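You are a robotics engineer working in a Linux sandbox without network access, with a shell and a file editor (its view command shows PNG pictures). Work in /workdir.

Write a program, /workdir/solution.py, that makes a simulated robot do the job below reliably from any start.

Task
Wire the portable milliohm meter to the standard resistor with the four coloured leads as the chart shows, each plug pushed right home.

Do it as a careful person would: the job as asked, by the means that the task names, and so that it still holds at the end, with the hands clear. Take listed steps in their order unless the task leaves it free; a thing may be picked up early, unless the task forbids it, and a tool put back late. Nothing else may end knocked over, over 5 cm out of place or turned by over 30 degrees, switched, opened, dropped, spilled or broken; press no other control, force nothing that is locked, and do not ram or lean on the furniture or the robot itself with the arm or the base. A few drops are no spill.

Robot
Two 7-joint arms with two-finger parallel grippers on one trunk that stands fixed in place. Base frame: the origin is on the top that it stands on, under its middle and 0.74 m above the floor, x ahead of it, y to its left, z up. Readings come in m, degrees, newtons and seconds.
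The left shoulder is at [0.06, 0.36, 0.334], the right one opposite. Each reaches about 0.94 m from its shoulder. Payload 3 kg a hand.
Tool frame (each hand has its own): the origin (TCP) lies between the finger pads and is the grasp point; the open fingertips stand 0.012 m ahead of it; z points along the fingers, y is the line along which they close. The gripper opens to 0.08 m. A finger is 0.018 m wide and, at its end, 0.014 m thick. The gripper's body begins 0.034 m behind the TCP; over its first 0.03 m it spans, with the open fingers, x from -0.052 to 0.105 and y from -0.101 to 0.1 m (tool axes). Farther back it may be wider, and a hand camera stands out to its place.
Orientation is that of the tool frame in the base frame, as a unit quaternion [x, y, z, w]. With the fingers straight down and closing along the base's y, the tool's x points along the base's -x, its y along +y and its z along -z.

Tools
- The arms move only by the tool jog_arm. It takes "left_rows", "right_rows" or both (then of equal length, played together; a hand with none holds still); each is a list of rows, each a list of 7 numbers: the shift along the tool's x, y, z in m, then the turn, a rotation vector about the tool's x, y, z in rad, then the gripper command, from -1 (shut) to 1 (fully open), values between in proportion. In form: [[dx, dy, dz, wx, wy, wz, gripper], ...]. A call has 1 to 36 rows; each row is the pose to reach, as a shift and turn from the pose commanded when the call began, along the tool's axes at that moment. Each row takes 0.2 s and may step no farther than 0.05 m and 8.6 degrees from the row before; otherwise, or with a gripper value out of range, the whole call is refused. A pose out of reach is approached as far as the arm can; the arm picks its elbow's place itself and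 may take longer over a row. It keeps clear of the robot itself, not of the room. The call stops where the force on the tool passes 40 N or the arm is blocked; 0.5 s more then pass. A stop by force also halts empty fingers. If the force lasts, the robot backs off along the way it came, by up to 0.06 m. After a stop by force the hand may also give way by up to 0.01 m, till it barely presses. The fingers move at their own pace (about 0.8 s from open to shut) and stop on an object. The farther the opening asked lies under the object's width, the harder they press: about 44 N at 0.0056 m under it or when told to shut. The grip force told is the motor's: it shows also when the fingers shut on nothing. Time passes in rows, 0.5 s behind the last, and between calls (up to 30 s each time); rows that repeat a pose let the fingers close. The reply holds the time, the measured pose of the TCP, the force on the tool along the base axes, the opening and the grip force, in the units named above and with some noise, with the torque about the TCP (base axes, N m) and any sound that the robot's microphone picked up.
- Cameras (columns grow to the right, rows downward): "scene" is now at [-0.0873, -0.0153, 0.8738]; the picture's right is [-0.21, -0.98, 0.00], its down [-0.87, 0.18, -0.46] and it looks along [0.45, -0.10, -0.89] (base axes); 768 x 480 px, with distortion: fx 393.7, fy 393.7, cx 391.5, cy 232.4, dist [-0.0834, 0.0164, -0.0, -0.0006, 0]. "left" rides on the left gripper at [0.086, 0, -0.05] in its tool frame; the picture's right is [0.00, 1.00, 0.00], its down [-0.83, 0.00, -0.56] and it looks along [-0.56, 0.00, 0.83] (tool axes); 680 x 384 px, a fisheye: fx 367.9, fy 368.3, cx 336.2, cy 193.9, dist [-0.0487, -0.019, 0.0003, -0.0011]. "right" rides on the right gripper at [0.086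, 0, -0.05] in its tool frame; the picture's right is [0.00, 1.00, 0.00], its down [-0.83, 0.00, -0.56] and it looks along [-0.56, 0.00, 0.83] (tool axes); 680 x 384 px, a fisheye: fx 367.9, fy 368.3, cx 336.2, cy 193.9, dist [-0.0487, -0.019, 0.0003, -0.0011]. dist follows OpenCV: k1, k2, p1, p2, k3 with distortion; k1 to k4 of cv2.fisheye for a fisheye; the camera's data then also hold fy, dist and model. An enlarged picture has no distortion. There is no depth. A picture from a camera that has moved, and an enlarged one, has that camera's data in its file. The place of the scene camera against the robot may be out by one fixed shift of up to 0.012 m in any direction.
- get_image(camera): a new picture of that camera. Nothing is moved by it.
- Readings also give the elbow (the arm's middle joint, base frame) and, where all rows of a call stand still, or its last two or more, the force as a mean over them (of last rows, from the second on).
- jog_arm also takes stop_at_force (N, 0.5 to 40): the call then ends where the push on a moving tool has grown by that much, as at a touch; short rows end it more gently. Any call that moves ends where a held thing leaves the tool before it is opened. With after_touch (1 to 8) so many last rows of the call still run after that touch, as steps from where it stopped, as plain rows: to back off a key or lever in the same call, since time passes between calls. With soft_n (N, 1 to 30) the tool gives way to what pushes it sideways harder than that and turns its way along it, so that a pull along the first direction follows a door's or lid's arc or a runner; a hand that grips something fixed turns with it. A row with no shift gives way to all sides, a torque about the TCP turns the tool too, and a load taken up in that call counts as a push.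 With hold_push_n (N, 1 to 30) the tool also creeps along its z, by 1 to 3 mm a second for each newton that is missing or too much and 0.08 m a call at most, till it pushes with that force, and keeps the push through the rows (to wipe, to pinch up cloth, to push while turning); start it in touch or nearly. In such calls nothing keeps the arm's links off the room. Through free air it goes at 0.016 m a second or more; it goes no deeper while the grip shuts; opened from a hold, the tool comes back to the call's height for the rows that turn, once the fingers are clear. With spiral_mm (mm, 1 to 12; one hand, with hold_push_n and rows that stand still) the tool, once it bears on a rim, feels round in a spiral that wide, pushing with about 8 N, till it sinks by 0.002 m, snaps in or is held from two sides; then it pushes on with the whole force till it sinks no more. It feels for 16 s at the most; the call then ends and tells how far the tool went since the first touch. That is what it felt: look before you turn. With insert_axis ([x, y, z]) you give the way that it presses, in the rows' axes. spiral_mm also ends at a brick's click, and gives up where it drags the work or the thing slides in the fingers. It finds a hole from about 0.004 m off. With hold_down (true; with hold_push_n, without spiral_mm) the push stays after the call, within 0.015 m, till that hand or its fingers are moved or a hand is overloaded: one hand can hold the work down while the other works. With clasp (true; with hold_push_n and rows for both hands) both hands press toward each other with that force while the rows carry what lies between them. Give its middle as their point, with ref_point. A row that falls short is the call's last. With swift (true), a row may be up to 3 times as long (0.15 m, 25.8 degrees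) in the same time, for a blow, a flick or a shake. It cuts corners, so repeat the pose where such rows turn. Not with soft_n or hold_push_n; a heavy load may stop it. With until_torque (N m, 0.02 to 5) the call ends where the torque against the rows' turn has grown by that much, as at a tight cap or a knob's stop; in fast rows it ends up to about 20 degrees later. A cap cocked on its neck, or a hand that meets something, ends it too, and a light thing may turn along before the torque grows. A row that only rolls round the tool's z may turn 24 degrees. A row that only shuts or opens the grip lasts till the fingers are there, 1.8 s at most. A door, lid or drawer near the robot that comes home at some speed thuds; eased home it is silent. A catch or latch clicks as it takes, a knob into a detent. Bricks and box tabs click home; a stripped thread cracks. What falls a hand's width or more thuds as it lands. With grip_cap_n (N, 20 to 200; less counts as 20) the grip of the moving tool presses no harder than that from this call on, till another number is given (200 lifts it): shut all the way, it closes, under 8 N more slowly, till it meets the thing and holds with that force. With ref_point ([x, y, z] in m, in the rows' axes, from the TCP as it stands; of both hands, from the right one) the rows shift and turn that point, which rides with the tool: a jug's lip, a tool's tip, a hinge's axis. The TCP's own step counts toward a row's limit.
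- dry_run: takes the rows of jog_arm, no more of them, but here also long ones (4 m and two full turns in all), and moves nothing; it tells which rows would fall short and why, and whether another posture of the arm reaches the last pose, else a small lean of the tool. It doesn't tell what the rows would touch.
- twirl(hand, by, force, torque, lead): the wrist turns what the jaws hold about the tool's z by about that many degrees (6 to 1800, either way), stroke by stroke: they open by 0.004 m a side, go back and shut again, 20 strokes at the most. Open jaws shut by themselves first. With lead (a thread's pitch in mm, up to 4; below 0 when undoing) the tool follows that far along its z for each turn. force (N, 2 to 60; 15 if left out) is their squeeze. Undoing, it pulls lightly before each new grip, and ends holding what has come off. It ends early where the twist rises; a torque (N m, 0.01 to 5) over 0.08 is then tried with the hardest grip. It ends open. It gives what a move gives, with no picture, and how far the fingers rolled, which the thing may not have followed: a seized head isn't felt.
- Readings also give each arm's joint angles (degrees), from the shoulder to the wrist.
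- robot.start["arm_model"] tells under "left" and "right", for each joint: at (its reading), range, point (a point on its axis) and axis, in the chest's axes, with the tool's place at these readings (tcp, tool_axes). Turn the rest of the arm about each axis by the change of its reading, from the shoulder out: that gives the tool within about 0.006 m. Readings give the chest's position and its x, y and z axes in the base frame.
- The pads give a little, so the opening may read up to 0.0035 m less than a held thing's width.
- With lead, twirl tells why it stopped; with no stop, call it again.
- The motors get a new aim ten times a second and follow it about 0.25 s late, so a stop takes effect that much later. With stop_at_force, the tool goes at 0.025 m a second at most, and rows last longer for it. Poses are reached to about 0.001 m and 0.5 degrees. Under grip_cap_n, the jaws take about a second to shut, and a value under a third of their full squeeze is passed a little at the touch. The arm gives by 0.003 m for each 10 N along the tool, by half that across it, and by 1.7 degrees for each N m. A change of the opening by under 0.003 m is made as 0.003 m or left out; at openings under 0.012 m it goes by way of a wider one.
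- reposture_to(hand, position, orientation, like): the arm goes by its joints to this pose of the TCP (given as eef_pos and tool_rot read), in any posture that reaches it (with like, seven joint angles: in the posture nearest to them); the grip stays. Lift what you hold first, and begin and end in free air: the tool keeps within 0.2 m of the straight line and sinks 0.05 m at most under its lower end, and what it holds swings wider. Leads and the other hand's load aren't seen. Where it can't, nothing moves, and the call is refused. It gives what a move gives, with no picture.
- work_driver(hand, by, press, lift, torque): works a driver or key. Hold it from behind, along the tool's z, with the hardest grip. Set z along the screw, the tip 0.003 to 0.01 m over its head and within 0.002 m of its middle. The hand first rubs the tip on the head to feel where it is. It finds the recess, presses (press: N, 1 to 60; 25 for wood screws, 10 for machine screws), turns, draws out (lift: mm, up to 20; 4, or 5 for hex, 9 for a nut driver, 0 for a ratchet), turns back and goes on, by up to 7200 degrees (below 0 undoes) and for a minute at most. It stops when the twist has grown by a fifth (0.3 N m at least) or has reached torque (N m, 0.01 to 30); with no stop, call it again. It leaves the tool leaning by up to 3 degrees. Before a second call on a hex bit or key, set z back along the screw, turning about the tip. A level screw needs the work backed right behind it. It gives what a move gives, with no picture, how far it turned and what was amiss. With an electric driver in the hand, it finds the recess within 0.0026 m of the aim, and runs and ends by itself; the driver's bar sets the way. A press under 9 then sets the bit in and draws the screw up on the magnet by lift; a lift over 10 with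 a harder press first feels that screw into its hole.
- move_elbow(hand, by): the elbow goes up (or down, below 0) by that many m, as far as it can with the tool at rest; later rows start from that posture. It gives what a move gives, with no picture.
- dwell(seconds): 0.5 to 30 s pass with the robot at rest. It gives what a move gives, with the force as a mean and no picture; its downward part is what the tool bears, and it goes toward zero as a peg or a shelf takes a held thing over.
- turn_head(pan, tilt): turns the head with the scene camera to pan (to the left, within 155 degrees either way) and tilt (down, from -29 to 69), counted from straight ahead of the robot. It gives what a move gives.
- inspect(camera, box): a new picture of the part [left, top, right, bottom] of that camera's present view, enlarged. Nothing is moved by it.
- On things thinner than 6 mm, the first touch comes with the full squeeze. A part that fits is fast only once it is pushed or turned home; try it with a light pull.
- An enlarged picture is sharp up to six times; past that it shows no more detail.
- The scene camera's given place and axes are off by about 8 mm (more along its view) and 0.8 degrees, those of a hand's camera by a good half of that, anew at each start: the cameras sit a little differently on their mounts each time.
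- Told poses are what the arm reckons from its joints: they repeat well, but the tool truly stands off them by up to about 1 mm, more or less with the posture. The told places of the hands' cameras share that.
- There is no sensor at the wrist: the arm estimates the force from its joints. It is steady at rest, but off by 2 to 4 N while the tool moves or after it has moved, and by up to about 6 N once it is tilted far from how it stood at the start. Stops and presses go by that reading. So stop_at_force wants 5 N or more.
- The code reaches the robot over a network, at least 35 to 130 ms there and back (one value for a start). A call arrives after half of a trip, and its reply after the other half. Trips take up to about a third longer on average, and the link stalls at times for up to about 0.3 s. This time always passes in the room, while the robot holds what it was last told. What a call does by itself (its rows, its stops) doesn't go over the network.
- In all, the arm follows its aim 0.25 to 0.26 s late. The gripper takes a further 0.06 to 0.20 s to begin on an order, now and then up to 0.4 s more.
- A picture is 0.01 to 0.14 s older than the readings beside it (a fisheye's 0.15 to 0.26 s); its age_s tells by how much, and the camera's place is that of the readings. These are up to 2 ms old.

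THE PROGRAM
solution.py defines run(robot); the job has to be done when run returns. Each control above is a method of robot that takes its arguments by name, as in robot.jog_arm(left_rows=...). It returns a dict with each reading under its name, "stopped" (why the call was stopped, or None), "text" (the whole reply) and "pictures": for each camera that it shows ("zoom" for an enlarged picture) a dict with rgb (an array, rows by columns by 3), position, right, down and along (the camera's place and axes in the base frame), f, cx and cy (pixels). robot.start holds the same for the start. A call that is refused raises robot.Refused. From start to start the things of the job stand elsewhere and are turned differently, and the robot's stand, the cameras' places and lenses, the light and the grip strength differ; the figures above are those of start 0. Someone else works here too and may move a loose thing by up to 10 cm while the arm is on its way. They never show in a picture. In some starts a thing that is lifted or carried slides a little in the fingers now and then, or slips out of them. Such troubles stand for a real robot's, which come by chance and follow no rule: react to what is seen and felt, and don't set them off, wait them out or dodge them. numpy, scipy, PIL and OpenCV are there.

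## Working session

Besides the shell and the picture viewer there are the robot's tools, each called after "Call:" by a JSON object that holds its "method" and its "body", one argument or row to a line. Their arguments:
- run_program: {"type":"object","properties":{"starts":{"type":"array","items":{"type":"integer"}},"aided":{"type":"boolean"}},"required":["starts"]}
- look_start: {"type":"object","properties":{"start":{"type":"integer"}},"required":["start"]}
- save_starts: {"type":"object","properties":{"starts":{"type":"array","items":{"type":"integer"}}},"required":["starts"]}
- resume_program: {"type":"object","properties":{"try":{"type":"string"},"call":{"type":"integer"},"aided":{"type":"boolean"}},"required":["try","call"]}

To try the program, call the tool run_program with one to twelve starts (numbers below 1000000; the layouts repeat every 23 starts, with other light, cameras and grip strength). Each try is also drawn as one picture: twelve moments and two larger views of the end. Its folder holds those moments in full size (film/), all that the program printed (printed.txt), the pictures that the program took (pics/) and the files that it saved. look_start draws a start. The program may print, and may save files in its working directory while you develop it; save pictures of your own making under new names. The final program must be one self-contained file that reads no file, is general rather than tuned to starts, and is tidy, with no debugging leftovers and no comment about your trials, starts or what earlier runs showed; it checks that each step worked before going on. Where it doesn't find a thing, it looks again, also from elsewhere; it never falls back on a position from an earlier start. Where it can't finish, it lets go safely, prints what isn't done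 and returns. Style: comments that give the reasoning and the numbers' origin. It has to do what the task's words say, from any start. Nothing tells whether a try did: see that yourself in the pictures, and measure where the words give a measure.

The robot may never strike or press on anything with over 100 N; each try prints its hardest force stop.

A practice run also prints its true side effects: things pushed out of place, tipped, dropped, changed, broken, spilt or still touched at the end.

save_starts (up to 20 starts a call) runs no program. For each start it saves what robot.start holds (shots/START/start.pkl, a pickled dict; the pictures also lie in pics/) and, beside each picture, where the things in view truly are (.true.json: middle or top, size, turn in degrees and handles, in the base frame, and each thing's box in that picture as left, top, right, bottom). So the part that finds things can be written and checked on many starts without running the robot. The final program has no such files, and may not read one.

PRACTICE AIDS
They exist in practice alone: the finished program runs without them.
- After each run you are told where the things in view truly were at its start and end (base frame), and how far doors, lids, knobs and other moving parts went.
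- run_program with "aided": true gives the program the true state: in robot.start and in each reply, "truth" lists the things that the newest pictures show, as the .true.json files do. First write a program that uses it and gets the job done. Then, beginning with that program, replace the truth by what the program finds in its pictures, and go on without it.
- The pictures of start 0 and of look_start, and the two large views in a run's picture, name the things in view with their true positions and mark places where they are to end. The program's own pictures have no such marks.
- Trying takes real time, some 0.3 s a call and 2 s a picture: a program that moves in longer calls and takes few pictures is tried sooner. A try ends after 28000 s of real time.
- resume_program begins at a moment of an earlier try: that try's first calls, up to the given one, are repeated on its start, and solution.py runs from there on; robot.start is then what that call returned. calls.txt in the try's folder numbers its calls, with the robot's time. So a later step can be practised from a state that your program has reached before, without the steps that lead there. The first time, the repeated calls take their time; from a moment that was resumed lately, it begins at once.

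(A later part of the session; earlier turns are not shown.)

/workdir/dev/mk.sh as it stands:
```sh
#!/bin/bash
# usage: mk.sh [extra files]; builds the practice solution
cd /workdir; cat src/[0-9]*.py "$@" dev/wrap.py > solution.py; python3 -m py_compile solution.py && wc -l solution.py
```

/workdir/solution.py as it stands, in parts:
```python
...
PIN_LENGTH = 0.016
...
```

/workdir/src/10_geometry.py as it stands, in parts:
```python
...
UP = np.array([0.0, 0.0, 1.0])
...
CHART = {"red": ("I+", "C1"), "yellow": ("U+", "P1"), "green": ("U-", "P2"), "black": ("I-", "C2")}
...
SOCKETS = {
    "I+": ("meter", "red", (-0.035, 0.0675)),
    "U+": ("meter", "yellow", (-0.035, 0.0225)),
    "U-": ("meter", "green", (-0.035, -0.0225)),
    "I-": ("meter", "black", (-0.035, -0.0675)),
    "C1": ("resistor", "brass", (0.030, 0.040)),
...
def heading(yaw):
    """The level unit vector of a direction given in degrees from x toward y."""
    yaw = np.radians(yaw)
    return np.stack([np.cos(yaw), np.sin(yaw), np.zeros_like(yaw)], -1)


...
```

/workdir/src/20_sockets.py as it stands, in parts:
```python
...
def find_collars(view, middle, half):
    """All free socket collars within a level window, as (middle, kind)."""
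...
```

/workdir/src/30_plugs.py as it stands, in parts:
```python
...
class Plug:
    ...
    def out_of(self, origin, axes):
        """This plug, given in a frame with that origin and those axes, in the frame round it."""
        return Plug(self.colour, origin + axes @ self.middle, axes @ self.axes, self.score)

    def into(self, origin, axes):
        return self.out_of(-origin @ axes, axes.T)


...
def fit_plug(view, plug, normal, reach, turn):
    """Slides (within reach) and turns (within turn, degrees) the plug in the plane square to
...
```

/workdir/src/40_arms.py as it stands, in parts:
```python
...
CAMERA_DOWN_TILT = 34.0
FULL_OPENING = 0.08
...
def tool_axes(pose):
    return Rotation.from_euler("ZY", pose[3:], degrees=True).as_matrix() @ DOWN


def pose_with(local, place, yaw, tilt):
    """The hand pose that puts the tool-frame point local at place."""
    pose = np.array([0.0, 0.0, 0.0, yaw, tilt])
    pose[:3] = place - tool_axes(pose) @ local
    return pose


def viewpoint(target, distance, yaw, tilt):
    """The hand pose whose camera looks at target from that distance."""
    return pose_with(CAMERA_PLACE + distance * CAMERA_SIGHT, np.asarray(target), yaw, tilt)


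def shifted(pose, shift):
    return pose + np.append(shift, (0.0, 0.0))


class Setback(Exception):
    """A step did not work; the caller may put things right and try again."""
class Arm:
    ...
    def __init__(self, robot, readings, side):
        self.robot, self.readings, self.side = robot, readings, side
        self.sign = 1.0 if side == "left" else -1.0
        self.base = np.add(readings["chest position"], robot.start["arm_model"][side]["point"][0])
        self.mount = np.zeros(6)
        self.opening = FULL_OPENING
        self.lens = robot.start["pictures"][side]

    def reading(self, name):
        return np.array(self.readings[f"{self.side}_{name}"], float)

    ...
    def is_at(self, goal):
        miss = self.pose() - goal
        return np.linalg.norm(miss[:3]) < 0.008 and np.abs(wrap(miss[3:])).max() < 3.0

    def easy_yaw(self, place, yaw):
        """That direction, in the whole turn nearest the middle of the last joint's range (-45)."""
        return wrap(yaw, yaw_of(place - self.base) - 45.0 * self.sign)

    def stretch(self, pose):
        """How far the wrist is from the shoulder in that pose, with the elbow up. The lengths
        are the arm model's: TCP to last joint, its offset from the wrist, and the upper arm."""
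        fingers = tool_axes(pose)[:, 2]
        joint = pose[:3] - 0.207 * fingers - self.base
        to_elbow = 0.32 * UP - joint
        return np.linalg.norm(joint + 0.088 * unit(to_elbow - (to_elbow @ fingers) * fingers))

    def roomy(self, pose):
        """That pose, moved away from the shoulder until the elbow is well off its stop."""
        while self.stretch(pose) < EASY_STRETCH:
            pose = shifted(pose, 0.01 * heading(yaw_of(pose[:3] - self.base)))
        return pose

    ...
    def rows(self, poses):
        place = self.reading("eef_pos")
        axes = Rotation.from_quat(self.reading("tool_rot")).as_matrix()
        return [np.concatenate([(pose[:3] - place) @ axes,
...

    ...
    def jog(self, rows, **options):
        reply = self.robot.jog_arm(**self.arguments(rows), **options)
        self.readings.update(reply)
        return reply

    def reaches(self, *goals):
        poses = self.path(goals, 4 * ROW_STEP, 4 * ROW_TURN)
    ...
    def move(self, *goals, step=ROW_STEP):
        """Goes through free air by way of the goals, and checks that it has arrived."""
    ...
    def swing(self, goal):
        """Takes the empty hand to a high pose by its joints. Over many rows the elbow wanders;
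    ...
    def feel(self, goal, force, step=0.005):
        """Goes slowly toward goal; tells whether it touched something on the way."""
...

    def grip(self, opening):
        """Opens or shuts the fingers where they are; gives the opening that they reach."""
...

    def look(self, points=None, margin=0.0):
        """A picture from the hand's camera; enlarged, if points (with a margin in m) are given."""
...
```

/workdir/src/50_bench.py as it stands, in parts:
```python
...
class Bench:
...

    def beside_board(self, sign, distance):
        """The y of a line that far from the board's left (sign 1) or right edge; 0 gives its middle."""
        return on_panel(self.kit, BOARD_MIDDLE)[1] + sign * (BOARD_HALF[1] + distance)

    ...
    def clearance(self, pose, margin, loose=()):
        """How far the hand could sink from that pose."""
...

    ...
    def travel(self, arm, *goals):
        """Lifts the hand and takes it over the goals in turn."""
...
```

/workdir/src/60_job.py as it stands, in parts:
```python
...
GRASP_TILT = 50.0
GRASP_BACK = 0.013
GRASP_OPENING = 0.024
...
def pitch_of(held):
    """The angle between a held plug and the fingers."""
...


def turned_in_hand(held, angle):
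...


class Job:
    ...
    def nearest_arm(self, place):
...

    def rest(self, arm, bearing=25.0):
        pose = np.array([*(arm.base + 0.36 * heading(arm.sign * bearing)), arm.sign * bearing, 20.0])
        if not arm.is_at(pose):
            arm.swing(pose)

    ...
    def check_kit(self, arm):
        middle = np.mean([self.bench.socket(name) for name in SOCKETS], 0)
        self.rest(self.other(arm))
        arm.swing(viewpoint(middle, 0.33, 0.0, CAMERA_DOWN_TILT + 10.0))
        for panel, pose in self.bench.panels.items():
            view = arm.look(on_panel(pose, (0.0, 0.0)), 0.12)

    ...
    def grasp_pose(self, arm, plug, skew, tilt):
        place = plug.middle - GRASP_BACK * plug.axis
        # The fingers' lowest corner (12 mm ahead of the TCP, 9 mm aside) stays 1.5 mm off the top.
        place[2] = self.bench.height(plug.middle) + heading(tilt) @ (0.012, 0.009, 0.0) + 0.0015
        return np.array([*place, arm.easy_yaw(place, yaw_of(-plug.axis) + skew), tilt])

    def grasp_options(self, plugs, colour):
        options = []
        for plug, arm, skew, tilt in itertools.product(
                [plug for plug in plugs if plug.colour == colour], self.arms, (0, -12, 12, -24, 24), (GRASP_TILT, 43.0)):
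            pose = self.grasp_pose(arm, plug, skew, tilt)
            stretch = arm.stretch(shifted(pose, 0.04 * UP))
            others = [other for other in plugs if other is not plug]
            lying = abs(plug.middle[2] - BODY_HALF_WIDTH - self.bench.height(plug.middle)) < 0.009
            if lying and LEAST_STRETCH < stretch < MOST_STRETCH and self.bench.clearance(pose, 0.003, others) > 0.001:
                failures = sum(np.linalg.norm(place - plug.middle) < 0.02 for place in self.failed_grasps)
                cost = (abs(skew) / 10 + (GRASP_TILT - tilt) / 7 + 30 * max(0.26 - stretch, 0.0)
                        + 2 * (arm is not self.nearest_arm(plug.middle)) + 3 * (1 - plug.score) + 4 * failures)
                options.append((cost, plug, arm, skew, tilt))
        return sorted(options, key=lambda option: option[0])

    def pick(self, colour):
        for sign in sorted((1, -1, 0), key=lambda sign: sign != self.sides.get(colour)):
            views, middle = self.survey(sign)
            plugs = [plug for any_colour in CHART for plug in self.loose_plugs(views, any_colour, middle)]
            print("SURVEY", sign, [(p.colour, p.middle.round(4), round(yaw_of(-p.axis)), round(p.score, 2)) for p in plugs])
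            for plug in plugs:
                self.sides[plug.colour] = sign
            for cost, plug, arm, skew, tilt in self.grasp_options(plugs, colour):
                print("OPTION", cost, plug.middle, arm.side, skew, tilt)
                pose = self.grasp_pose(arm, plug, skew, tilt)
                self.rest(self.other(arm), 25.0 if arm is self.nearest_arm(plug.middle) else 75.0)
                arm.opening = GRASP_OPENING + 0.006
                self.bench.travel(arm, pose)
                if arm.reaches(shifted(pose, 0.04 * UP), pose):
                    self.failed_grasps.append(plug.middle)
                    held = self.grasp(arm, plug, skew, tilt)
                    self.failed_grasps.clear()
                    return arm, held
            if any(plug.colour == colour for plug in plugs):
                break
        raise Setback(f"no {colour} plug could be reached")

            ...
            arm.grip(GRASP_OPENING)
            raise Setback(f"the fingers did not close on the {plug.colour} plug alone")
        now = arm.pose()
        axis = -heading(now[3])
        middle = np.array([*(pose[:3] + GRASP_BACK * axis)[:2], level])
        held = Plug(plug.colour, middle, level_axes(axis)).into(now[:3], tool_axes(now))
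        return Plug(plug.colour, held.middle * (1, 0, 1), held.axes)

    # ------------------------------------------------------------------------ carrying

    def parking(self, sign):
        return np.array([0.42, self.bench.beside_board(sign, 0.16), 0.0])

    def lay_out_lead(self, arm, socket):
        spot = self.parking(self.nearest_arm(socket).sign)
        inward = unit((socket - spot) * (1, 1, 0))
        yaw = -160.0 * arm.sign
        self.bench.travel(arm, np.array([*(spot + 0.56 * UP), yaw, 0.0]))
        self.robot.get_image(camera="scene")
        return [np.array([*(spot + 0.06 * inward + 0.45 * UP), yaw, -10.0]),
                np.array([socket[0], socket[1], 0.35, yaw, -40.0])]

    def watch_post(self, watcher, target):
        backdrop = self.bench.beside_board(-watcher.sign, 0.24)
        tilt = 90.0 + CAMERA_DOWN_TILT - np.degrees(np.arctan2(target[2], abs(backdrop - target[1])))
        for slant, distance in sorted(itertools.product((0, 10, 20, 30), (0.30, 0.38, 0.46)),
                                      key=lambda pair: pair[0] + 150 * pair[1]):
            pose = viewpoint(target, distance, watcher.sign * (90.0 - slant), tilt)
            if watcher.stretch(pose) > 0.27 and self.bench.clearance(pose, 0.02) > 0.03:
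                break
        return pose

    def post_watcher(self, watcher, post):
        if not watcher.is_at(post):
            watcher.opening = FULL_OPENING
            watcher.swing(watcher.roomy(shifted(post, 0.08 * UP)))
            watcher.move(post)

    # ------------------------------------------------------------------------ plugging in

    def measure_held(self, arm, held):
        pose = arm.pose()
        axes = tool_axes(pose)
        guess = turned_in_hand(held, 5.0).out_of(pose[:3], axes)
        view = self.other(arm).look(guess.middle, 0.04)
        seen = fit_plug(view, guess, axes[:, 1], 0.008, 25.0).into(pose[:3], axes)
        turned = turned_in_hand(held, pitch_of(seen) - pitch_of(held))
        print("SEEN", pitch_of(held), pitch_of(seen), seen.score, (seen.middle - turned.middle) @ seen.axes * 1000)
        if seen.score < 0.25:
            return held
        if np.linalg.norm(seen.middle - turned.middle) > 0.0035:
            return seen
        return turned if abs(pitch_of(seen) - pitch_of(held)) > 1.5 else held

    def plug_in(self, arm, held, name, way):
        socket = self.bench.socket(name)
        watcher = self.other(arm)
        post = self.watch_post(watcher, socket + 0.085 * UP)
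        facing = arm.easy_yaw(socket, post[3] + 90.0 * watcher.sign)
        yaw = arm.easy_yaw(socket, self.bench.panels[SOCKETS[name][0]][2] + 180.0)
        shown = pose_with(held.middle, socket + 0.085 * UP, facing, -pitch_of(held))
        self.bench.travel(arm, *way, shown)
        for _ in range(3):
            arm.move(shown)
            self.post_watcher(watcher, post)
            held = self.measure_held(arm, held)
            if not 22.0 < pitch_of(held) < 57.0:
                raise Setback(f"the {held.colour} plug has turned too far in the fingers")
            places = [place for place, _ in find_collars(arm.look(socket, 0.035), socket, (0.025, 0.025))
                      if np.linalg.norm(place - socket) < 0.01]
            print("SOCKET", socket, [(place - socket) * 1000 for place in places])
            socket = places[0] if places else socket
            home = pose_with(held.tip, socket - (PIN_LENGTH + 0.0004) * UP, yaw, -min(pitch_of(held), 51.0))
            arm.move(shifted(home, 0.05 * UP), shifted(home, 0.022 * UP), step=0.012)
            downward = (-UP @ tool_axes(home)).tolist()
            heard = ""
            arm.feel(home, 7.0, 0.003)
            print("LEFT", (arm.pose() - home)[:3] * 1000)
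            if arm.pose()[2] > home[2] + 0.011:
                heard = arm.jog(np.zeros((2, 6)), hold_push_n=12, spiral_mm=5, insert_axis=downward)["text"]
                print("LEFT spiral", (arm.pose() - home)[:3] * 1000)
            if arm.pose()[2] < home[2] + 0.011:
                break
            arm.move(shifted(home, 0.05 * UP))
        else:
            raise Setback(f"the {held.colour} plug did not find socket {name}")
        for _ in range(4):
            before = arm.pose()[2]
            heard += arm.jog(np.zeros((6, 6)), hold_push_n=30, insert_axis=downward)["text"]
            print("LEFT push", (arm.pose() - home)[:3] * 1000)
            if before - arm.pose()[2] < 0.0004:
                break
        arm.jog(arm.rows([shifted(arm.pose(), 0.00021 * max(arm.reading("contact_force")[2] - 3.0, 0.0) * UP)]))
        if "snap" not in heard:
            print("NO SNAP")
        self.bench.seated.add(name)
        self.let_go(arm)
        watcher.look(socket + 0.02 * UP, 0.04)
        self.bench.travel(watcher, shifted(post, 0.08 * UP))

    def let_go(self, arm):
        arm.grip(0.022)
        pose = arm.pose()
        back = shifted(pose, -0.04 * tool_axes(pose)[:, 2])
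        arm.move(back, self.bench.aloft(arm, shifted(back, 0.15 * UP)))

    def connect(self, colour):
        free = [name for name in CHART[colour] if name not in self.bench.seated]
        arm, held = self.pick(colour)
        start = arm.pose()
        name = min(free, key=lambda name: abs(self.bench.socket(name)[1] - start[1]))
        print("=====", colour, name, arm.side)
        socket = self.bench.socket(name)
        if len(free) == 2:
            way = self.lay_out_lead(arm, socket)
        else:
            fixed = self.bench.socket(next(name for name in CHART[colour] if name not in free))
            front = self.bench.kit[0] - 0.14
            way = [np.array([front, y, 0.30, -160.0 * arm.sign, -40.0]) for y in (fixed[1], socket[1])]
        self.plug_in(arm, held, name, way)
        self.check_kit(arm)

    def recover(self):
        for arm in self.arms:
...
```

```bash
cd /workdir && python3 - <<'E'
s=open('src/40_arms.py').read()
s=s.replace('''        self.readings.update(reply)
        return reply
''','''        self.readings.update(reply)
        self.heard_snap |= "snap" in reply["text"]
        return reply
''')
s=s.replace('''        self.lens = robot.start["pictures"][side]
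''','''        self.lens = robot.start["pictures"][side]
        self.heard_snap = False
''')
open('src/40_arms.py','w').write(s)

s=open('src/60_job.py').read()
a=s.index('    # ------------------------------------------------------------------------ carrying'); b=s.index('    def let_go(')
s=s[:a]+'''    # ------------------------------------------------------------------------ carrying

    def parking(self, sign):
        return np.array([0.42, self.bench.beside_board(sign, 0.19), 0.0])

    def way_to(self, arm, colour, name):
        socket = self.bench.socket(name)
        twin = next(other for other in CHART[colour] if other != name)
        if twin in self.bench.seated:
            front = self.bench.kit[0] - 0.14
            return [np.array([front, y, 0.28, -160.0 * arm.sign, -40.0]) for y in (self.bench.socket(twin)[1], socket[1])]
        spot = self.parking(self.nearest_arm(socket).sign)
        return [np.array([*(spot + (0.20, 0.0, 0.36)), -70.0 * arm.sign, 0.0]),
                np.array([*(0.7 * spot + 0.3 * socket), -160.0 * arm.sign, -40.0])]

    def watch_post(self, watcher, target, twin):
        backdrop = self.bench.beside_board(-watcher.sign, 0.24)
        tilt = 90.0 + CAMERA_DOWN_TILT - np.degrees(np.arctan2(target[2], abs(backdrop - target[1])))
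        for slant, distance in sorted(itertools.product((0, 10, 20, 30), (0.30, 0.38, 0.46)),
                                      key=lambda pair: pair[0] + 150 * pair[1]):
            pose = viewpoint(target, distance, watcher.sign * (90.0 - slant), tilt)
            if (watcher.stretch(pose) > 0.27 and self.bench.clearance(pose, 0.02) > 0.03
                    and abs((twin - target) @ tool_axes(pose)[:, 1]) > 0.02):
                break
        return pose

    def post_watcher(self, watcher, post):
        if not watcher.is_at(post):
            watcher.opening = FULL_OPENING
            watcher.swing(watcher.roomy(shifted(post, 0.08 * UP)))
            watcher.move(post)

    # ------------------------------------------------------------------------ plugging in

    def take_aim(self, arm, held, name):
        pose = arm.pose()
        axes = tool_axes(pose)
        watcher = self.other(arm)
        socket = self.bench.socket(name)
        own = self.bench.sockets_seen(arm.look(socket, 0.035), socket, 0.03)
        view = watcher.look(socket + [(0.0, 0.05, 0.0), (0.0, -0.05, 0.0), (0.05, 0.0, 0.0)], 0.025)
        across = self.bench.sockets_seen(view, socket, 0.13)
        print("SOCKET", {n: (v * 1000).round(1)[:2] for n, v in own.items()}, {n: (v * 1000).round(1)[:2] for n, v in across.items()})
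        guess = turned_in_hand(held, 5.0).out_of(pose[:3], axes)
        view = watcher.look(guess.middle, 0.04)
        if across:
            view.origin -= across[min(across, key=lambda other: np.linalg.norm(self.bench.socket(other) - socket))]
        seen = fit_plug(view, guess, axes[:, 1], 0.008, 25.0).into(pose[:3], axes)
        turned = turned_in_hand(held, pitch_of(seen) - pitch_of(held))
        print("SEEN", pitch_of(held), pitch_of(seen), seen.score, (seen.middle - turned.middle) @ seen.axes * 1000)
        if name in own:
            socket = socket + (own[name] @ axes[:, 1]) * axes[:, 1]
        return (seen if seen.score > 0.3 else held), socket

    def plug_in(self, arm, held, name):
        socket = self.bench.socket(name)
        watcher = self.other(arm)
        twin = self.bench.socket(next(other for other in CHART[held.colour] if other != name))
        post = self.watch_post(watcher, socket + 0.085 * UP, twin)
        facing = arm.easy_yaw(socket, post[3] + 90.0 * watcher.sign)
        yaw = arm.easy_yaw(socket, self.bench.panels[SOCKETS[name][0]][2] + 180.0)
        shown = pose_with(held.middle, socket + 0.085 * UP, facing, -pitch_of(held))
        self.bench.travel(arm, *self.way_to(arm, held.colour, name), shown)
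        for hop in 0.0013 * np.array([(0, 0, 0), (0, 1, 0), (0, -1, 0), (-1, 0, 0), (1, 0, 0)]):
            arm.move(shown)
            self.post_watcher(watcher, post)
            held, socket = self.take_aim(arm, held, name)
            if not 22.0 < pitch_of(held) < 57.0:
                raise Setback(f"the {held.colour} plug has turned too far in the fingers")
            home = pose_with(held.tip, socket + hop - (PIN_LENGTH + 0.0004) * UP, yaw, -min(pitch_of(held), 51.0))
            arm.move(shifted(home, 0.05 * UP), shifted(home, 0.021 * UP), step=0.012)
            arm.heard_snap = False
            arm.feel(shifted(home, 0.009 * UP), 6.0, 0.0015)
            print("LEFT", (arm.pose() - home)[:3] * 1000)
            if arm.pose()[2] < home[2] + 0.013:
                break
        else:
            raise Setback(f"the {held.colour} plug did not find socket {name}")
        if not arm.feel(shifted(home, -0.003 * UP), 12.0, 0.002) and not arm.heard_snap:
            print("NO RESISTANCE")
        print("LEFT 2", (arm.pose() - home)[:3] * 1000)
        for attempt in range(3):
            self.press(arm)
            print("LEFT push", (arm.pose() - home)[:3] * 1000)
            if arm.heard_snap:
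                break
            print("NO SNAP")
            arm.grip(0.02)
            arm.move(np.array([*(socket - 0.008 * heading(yaw) + 0.030 * UP), yaw, -40.0]), step=0.003)
            arm.grip(0.0)
        self.bench.seated.add(name)
        self.let_go(arm)
        watcher.look(socket + 0.02 * UP, 0.04)
        self.bench.travel(watcher, shifted(post, 0.08 * UP))

    def press(self, arm):
        downward = (-UP @ tool_axes(arm.pose())).tolist()
        for _ in range(4):
            before = arm.pose()[2]
            arm.jog(np.zeros((6, 6)), hold_push_n=30, insert_axis=downward)
            if before - arm.pose()[2] < 0.0004:
                break
        arm.jog(arm.rows([shifted(arm.pose(), 0.00021 * max(arm.reading("contact_force")[2] - 3.0, 0.0) * UP)]))

'''+s[b:]
a=s.index('        socket = self.bench.socket(name)\n        if len(free) == 2'); b=s.index('        self.check_kit(arm)\n\n    def recover')
s=s[:a]+'        self.plug_in(arm, held, name)\n'+s[b:]
s=s.replace('def rest(self, arm, bearing=25.0):','def rest(self, arm, bearing=65.0):').replace('self.rest(self.other(arm), 25.0 if arm is self.nearest_arm(plug.middle) else 75.0)','self.rest(self.other(arm))')
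s=s.replace('(0, -12, 12, -24, 24)','(0, -12, 12)').replace('GRASP_BACK = 0.013','GRASP_BACK = 0.011').replace('(0.012, 0.009, 0.0) + 0.0015','(0.012, 0.009, 0.0) + 0.001')
s=s.replace('''                cost = (abs(skew) / 10 +''','''                inner = any(other.colour == colour and arm.sign * (other.middle - plug.middle) @ plug.axes[:, 1] < 0
                            for other in others)
                cost = (inner + abs(skew) / 8 +''')
s=s.replace('for _ in range(4):\n                if self.bench.seated.iss','for _ in range(3):\n                if self.bench.seated.iss')
open('src/60_job.py','w').write(s)

s=open('src/50_bench.py').read()
s=s.replace('''    def beside_board(''','''    def sockets_seen(self, view, middle, reach):
        """The sockets round middle that the view shows in their places, each with how far off it seems."""
        return {name: place - self.socket(name) for place, _ in find_collars(view, middle, (reach, reach))
                for name in SOCKETS if np.linalg.norm(place - self.socket(name)) < 0.008}

    def beside_board(''')
open('src/50_bench.py','w').write(s)
E
cat > dev/sum.sh <<'E'
#!/bin/bash
# usage: sum.sh NNN  -> one line per plug
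cd /workdir
for d in runs/$1_start*; do echo "--- $d"; grep "=====\|^SEEN\|^SOCKET\|^LEFT\|^SETB\|^NO \|^REFUSED\|snap\|^Traceback\|Error\|^SEATED\|^WALL\|^TOW\|^SWEEP\|^MOVED" $d/printed.txt | sed -E 's/([0-9]\.[0-9])[0-9]{2,}/\1/g; s/^#.*snap.*/snap/; s/array//g; s/ +/ /g; s/[()]//g; s/\x27//g' | uniq | tr '\n' ';' | sed 's/=====/\n/g' | cut -c1-${2:-420}; echo; done
E
chmod +x dev/sum.sh; bash dev/mk.sh
```

```text
1063 solution.py
```

Call:
{"method": "run_program", "body": {
  "starts": [6,4,5,13,0,9,7,10],
  "aided": true
}}

```text
start 6: the program ran to its end; ended at 518 s after 339 calls; force stops 0; side effects: none; picture: runs/012_start6/film.png
truly, at the start (base frame, m): yellow test lead middle [0.471, 0.398, 0.003]; yellow banana plug middle [0.353, 0.441, 0.006], turned -116.0 degrees; yellow banana plug middle [0.335, 0.405, 0.006], turned -116.0 degrees; red test lead middle [0.349, 0.325, 0.003]; red banana plug middle [0.193, 0.334, 0.006], turned -67.0 degrees; red banana plug middle [0.209, 0.297, 0.006], turned -67.0 degrees; black test lead middle [0.377, -0.518, 0.003]; black banana plug middle [0.233, -0.461, 0.006], turned -104.0 degrees; black banana plug middle [0.223, -0.5, 0.006], turned -104.0 degrees; green test lead middle [0.536, -0.583, 0.003]; green banana plug middle [0.382, -0.57, 0.006], turned -89.0 degrees; green banana plug middle [0.384, -0.61, 0.006], turned -87.0 degrees; wiring chart middle [0.639, -0.05, 0.133], turned -90.0 degrees; standard resistor middle [0.317, -0.21, 0.04], turned -90.0 degrees; notebook middle [0.635, 0.355, 0.007], turned 2.0 degrees; four-wire kit board middle [0.372, -0.09, 0.006], turned -90.0 degrees
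truly, at the end (base frame, m): yellow test lead middle [0.281, -0.07, 0.09]; yellow banana plug middle [0.282, 0.022, 0.075], turned 88.0 degrees; yellow banana plug middle [0.289, -0.17, 0.075], turned -91.0 degrees; red test lead middle [0.25, -0.065, 0.117]; red banana plug middle [0.282, 0.067, 0.075], turned 91.0 degrees; red banana plug middle [0.347, -0.17, 0.075], turned 90.0 degrees; black test lead middle [0.241, -0.172, 0.096]; black banana plug middle [0.282, -0.068, 0.075], turned -90.0 degrees; black banana plug middle [0.347, -0.25, 0.075], turned 88.0 degrees; green test lead middle [0.22, -0.143, 0.086]; green banana plug middle [0.282, -0.023, 0.075], turned 2.0 degrees; green banana plug middle [0.289, -0.25, 0.075], turned 86.0 degrees
truly, parts that move: tumble drum turns from 0 (shut) to 360 (open) degrees: 0 at the start, 0 to 0 on the way, 0 at the end

start 4: the program ran to its end; ended at 508 s after 352 calls; force stops 0; side effects: none; picture: runs/012_start4/film.png
truly, at the start (base frame, m): yellow test lead middle [0.292, 0.245, 0.003]; yellow banana plug middle [0.141, 0.274, 0.006], turned -93.0 degrees; yellow banana plug middle [0.139, 0.234, 0.006], turned -93.0 degrees; red test lead middle [0.395, 0.311, 0.003]; red banana plug middle [0.24, 0.303, 0.006], turned -79.0 degrees; red banana plug middle [0.247, 0.264, 0.006], turned -79.0 degrees; black test lead middle [0.355, -0.609, 0.003]; black banana plug middle [0.228, -0.52, 0.006], turned -114.0 degrees; black banana plug middle [0.211, -0.555, 0.006], turned -116.0 degrees; green test lead middle [0.439, -0.593, 0.004]; green banana plug middle [0.283, -0.621, 0.006], turned -71.0 degrees; green banana plug middle [0.303, -0.657, 0.006], turned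 -80.0 degrees; wiring chart middle [0.639, -0.1, 0.133], turned -90.0 degrees; standard resistor middle [0.317, -0.26, 0.04], turned -90.0 degrees; portable milliohm meter middle [0.317, -0.05, 0.04], turned -90.0 degrees; four-wire kit board middle [0.372, -0.14, 0.006], turned -90.0 degrees
truly, at the end (base frame, m): yellow test lead middle [0.222, 0.03, 0.045]; yellow banana plug middle [0.353, 0.163, 0.006], turned 129.0 degrees; yellow banana plug middle [0.282, -0.028, 0.075], turned 88.0 degrees; red test lead middle [0.307, -0.108, 0.109]; red banana plug middle [0.282, 0.017, 0.075], turned 91.0 degrees; red banana plug middle [0.347, -0.22, 0.077], turned -90.0 degrees; black test lead middle [0.24, -0.221, 0.098]; black banana plug middle [0.282, -0.118, 0.075], turned -89.0 degrees; black banana plug middle [0.347, -0.3, 0.075], turned 88.0 degrees; green test lead middle [0.216, -0.191, 0.092]; green banana plug middle [0.282, -0.073, 0.075], turned -89.0 degrees; green banana plug middle [0.289, -0.3, 0.075], turned 86.0 degrees
truly, parts that move: tumble drum turns from 0 (shut) to 360 (open) degrees: 0 at the start, 0 to 0 on the way, 0 at the end

start 5: the program ran to its end; ended at 15 s after 7 calls; force stops 0; side effects: none; picture: runs/012_start5/film.png
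truly, at the start (base frame, m): yellow test lead middle [0.235, 0.277, 0.003]; yellow banana plug middle [0.093, 0.215, 0.006], turned -59.0 degrees; yellow banana plug middle [0.114, 0.18, 0.006], turned -59.0 degrees; red test lead middle [0.41, 0.195, 0.003]; red banana plug middle [0.28, 0.254, 0.006], turned -84.0 degrees; red banana plug middle [0.284, 0.214, 0.006], turned -84.0 degrees; black test lead middle [0.331, -0.59, 0.003]; black banana plug middle [0.178, -0.561, 0.006], turned -93.0 degrees; black banana plug middle [0.176, -0.601, 0.006], turned -93.0 degrees; green test lead middle [0.41, -0.679, 0.003]; green banana plug middle [0.262, -0.634, 0.006], turned -99.0 degrees; green banana plug middle [0.255, -0.673, 0.006], turned -99.0 degrees; wiring chart middle [0.591, -0.157, 0.133], turned -89.0 degrees; standard resistor middle [0.267, -0.31, 0.04], turned -90.0 degrees; four-wire kit board middle [0.322, -0.19, 0.006], turned -90.0 degrees; portable milliohm meter middle [0.267, -0.1, 0.04], turned -90.0 degrees
truly, at the end (base frame, m): yellow test lead middle [0.235, 0.277, 0.003]; yellow banana plug middle [0.093, 0.215, 0.006], turned -59.0 degrees; yellow banana plug middle [0.114, 0.18, 0.006], turned -59.0 degrees; red test lead middle [0.41, 0.195, 0.003]; red banana plug middle [0.28, 0.254, 0.006], turned -84.0 degrees; red banana plug middle [0.284, 0.214, 0.006], turned -84.0 degrees; black test lead middle [0.331, -0.59, 0.003]; black banana plug middle [0.178, -0.561, 0.006], turned -93.0 degrees; black banana plug middle [0.176, -0.601, 0.006], turned -93.0 degrees; green test lead middle [0.41, -0.679, 0.003]; green banana plug middle [0.262, -0.634, 0.006], turned -99.0 degrees; green banana plug middle [0.255, -0.673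, 0.006], turned -99.0 degrees; portable milliohm meter middle [0.267, -0.1, 0.04], turned -90.0 degrees; standard resistor middle [0.267, -0.31, 0.04], turned -90.0 degrees; four-wire kit board middle [0.322, -0.19, 0.006], turned -90.0 degrees; wiring chart middle [0.591, -0.157, 0.133], turned -89.0 degrees

start 13: the program ran to its end; ended at 452 s after 295 calls; force stops 0; side effects: none; picture: runs/012_start13/film.png
truly, at the start (base frame, m): yellow test lead middle [0.324, 0.391, 0.003]; yellow banana plug middle [0.186, 0.436, 0.006], turned -117.0 degrees; yellow banana plug middle [0.168, 0.401, 0.006], turned -117.0 degrees; red test lead middle [0.45, 0.352, 0.003]; red banana plug middle [0.315, 0.364, 0.006], turned -112.0 degrees; red banana plug middle [0.3, 0.326, 0.006], turned -112.0 degrees; black test lead middle [0.492, -0.541, 0.003]; black banana plug middle [0.372, -0.436, 0.006], turned -125.0 degrees; black banana plug middle [0.357, -0.474, 0.006], turned -120.0 degrees; green test lead middle [0.463, -0.564, 0.004]; green banana plug middle [0.315, -0.516, 0.006], turned -102.0 degrees; green banana plug middle [0.309, -0.555, 0.006], turned -102.0 degrees; wiring chart middle [0.642, 0.058, 0.133], turned -89.0 degrees; notebook middle [0.635, 0.405, 0.007], turned 2.0 degrees; standard resistor middle [0.317, -0.16, 0.04], turned -90.0 degrees; portable milliohm meter middle [0.317, 0.05, 0.04], turned -90.0 degrees
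truly, at the end (base frame, m): yellow test lead middle [0.216, -0.026, 0.088]; yellow banana plug middle [0.282, 0.072, 0.075], turned 92.0 degrees; yellow banana plug middle [0.289, -0.12, 0.075], turned -90.0 degrees; red test lead middle [0.38, 0.095, 0.059]; red banana plug middle [0.282, 0.117, 0.075], turned 90.0 degrees; red banana plug middle [0.491, 0.261, 0.008], turned -14.0 degrees; black test lead middle [0.24, -0.123, 0.103]; black banana plug middle [0.282, -0.018, 0.075], turned 0.0 degrees; black banana plug middle [0.347, -0.2, 0.075], turned 89.0 degrees; green test lead middle [0.217, -0.09, 0.092]; green banana plug middle [0.282, 0.027, 0.075], turned 1.0 degrees; green banana plug middle [0.289, -0.2, 0.075], turned 88.0 degrees
truly, parts that move: tumble drum turns from 0 (shut) to 360 (open) degrees: 0 at the start, 0 to 0 on the way, 0 at the end

start 0: the program ran to its end; ended at 490 s after 330 calls; force stops 0; side effects: none; picture: runs/012_start0/film.png
truly, at the start (base frame, m): yellow test lead middle [0.48, 0.479, 0.003]; yellow banana plug middle [0.392, 0.461, 0.006], turned -111.0 degrees; yellow banana plug middle [0.378, 0.423, 0.006], turned -111.0 degrees; red test lead middle [0.447, 0.361, 0.003]; red banana plug middle [0.299, 0.368, 0.006], turned -96.0 degrees; red banana plug middle [0.295, 0.328, 0.006], turned -96.0 degrees; black test lead middle [0.298, -0.448, 0.003]; black banana plug middle [0.143, -0.44, 0.006], turned -86.0 degrees; black banana plug middle [0.146, -0.48, 0.006], turned -86.0 degrees; green test lead middle [0.267, -0.596, 0.003]; green banana plug middle [0.131, -0.523, 0.006], turned -111.0 degrees; green banana plug middle [0.116, -0.56, 0.006], turned -111.0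 degrees; wiring chart middle [0.639, 0.0, 0.133], turned -90.0 degrees; portable milliohm meter middle [0.317, 0.05, 0.04], turned -90.0 degrees; notebook middle [0.635, 0.405, 0.007], turned 2.0 degrees; four-wire kit board middle [0.372, -0.04, 0.006], turned -90.0 degrees
truly, at the end (base frame, m): yellow test lead middle [0.289, 0.018, 0.086]; yellow banana plug middle [0.282, 0.073, 0.075], turned 93.0 degrees; yellow banana plug middle [0.289, -0.12, 0.075], turned -89.0 degrees; red test lead middle [0.252, -0.024, 0.109]; red banana plug middle [0.282, 0.117, 0.075], turned 91.0 degrees; red banana plug middle [0.347, -0.12, 0.075], turned -180.0 degrees; black test lead middle [0.242, -0.123, 0.097]; black banana plug middle [0.282, -0.017, 0.075], turned 1.0 degrees; black banana plug middle [0.347, -0.2, 0.075], turned 89.0 degrees; green test lead middle [0.218, -0.088, 0.09]; green banana plug middle [0.282, 0.027, 0.077], turned -93.0 degrees; green banana plug middle [0.289, -0.2, 0.075], turned 87.0 degrees
truly, parts that move: tumble drum turns from 0 (shut) to 360 (open) degrees: 0 at the start, 0 to 0 on the way, 0 at the end

start 9: the program ran to its end; ended at 512 s after 335 calls; force stops 0; side effects: none; picture: runs/012_start9/film.png
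truly, at the start (base frame, m): yellow test lead middle [0.332, 0.351, 0.004]; yellow banana plug middle [0.2, 0.428, 0.006], turned -110.0 degrees; yellow banana plug middle [0.18, 0.393, 0.006], turned -113.0 degrees; red test lead middle [0.371, 0.338, 0.004]; red banana plug middle [0.216, 0.341, 0.006], turned -87.0 degrees; red banana plug middle [0.221, 0.299, 0.006], turned -85.0 degrees; black test lead middle [0.467, -0.553, 0.003]; black banana plug middle [0.328, -0.484, 0.006], turned -109.0 degrees; black banana plug middle [0.315, -0.522, 0.006], turned -109.0 degrees; green test lead middle [0.361, -0.445, 0.005]; green banana plug middle [0.216, -0.494, 0.006], turned -62.0 degrees; green banana plug middle [0.235, -0.529, 0.006], turned -62.0 degrees; wiring chart middle [0.639, -0.05, 0.133], turned -90.0 degrees; standard resistor middle [0.317, -0.21, 0.04], turned -90.0 degrees; notebook middle [0.635, 0.355, 0.007], turned 2.0 degrees; portable milliohm meter middle [0.317, 0.0, 0.04], turned -90.0 degrees
truly, at the end (base frame, m): yellow test lead middle [0.287, -0.049, 0.09]; yellow banana plug middle [0.282, 0.022, 0.075], turned 89.0 degrees; yellow banana plug middle [0.289, -0.17, 0.075], turned -91.0 degrees; red test lead middle [0.304, 0.088, 0.045]; red banana plug middle [0.283, 0.067, 0.075], turned -89.0 degrees; red banana plug middle [0.518, 0.147, 0.006], turned 96.0 degrees; black test lead middle [0.242, -0.172, 0.092]; black banana plug middle [0.282, -0.068, 0.075], turned -90.0 degrees; black banana plug middle [0.347, -0.25, 0.075], turned 89.0 degrees; green test lead middle [0.254, -0.104, 0.098]; green banana plug middle [0.282, -0.022, 0.075], turned -90.0 degrees; green banana plug middle [0.289, -0.25, 0.075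], turned 91.0 degrees
truly, parts that move: tumble drum turns from 0 (shut) to 360 (open) degrees: 0 at the start, 0 to 0 on the way, 0 at the end

start 7: the program ran to its end; ended at 16 s after 9 calls; force stops 0; side effects: none; picture: runs/012_start7/film.png
truly, at the start (base frame, m): yellow test lead middle [0.407, 0.351, 0.003]; yellow banana plug middle [0.26, 0.3, 0.006], turned -63.0 degrees; yellow banana plug middle [0.278, 0.264, 0.006], turned -63.0 degrees; red test lead middle [0.236, 0.225, 0.003]; red banana plug middle [0.081, 0.229, 0.006], turned -84.0 degrees; red banana plug middle [0.085, 0.189, 0.006], turned -84.0 degrees; black test lead middle [0.246, -0.664, 0.003]; black banana plug middle [0.14, -0.554, 0.006], turned -124.0 degrees; black banana plug middle [0.107, -0.59, 0.006], turned -117.0 degrees; green test lead middle [0.293, -0.642, 0.004]; green banana plug middle [0.143, -0.636, 0.006], turned -78.0 degrees; green banana plug middle [0.139, -0.681, 0.006], turned -87.0 degrees; wiring chart middle [0.589, -0.15, 0.133], turned -90.0 degrees; notebook middle [0.585, 0.255, 0.007], turned 2.0 degrees; portable milliohm meter middle [0.267, -0.1, 0.04], turned -90.0 degrees; four-wire kit board middle [0.322, -0.19, 0.006], turned -90.0 degrees
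truly, at the end (base frame, m): yellow test lead middle [0.407, 0.351, 0.003]; yellow banana plug middle [0.26, 0.3, 0.006], turned -63.0 degrees; yellow banana plug middle [0.278, 0.264, 0.006], turned -63.0 degrees; red test lead middle [0.236, 0.225, 0.003]; red banana plug middle [0.081, 0.229, 0.006], turned -84.0 degrees; red banana plug middle [0.085, 0.189, 0.006], turned -84.0 degrees; black test lead middle [0.246, -0.664, 0.003]; black banana plug middle [0.14, -0.554, 0.006], turned -124.0 degrees; black banana plug middle [0.107, -0.59, 0.006], turned -117.0 degrees; green test lead middle [0.293, -0.642, 0.004]; green banana plug middle [0.143, -0.636, 0.006], turned -78.0 degrees; green banana plug middle [0.139, -0.681, 0.006], turned -87.0 degrees; standard resistor middle [0.267, -0.31, 0.04], turned -90.0 degrees; portable milliohm meter middle [0.267, -0.1, 0.04], turned -90.0 degrees; four-wire kit board middle [0.322, -0.19, 0.006], turned -90.0 degrees; wiring chart middle [0.589, -0.15, 0.133], turned -90.0 degrees

start 10: the program ran to its end; ended at 352 s after 255 calls; force stops 0; side effects: none; picture: runs/012_start10/film.png
truly, at the start (base frame, m): yellow test lead middle [0.4, 0.477, 0.003]; yellow banana plug middle [0.249, 0.51, 0.006], turned -82.0 degrees; yellow banana plug middle [0.254, 0.47, 0.006], turned -82.0 degrees; red test lead middle [0.42, 0.357, 0.003]; red banana plug middle [0.28, 0.358, 0.006], turned -60.0 degrees; red banana plug middle [0.3, 0.323, 0.006], turned -60.0 degrees; black test lead middle [0.339, -0.354, 0.003]; black banana plug middle [0.202, -0.427, 0.006], turned -54.0 degrees; black banana plug middle [0.226, -0.46, 0.006], turned -54.0 degrees; green test lead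 middle [0.264, -0.486, 0.003]; green banana plug middle [0.108, -0.485, 0.006], turned -62.0 degrees; green banana plug middle [0.127, -0.52, 0.006], turned -62.0 degrees; wiring chart middle [0.589, 0.0, 0.133], turned -90.0 degrees; notebook middle [0.585, 0.405, 0.007], turned 2.0 degrees; steel tube section middle [0.66, -0.9, 0.078], turned -90.0 degrees; portable milliohm meter middle [0.267, 0.05, 0.04], turned -90.0 degrees
truly, at the end (base frame, m): yellow test lead middle [0.269, 0.166, 0.045]; yellow banana plug middle [0.424, 0.24, 0.008], turned 176.0 degrees; yellow banana plug middle [0.232, 0.072, 0.075], turned 89.0 degrees; red test lead middle [0.222, 0.009, 0.122]; red banana plug middle [0.232, 0.117, 0.075], turned 91.0 degrees; red banana plug middle [0.297, -0.12, 0.075], turned 90.0 degrees; black test lead middle [0.339, -0.354, 0.003]; black banana plug middle [0.202, -0.427, 0.006], turned -54.0 degrees; black banana plug middle [0.226, -0.46, 0.006], turned -54.0 degrees; green test lead middle [0.264, -0.486, 0.003]; green banana plug middle [0.108, -0.485, 0.006], turned -62.0 degrees; green banana plug middle [0.127, -0.52, 0.006], turned -62.0 degrees
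truly, parts that move: tumble drum turns from 0 (shut) to 360 (open) degrees: 0 at the start, 0 to 0 on the way, 0 at the end
```

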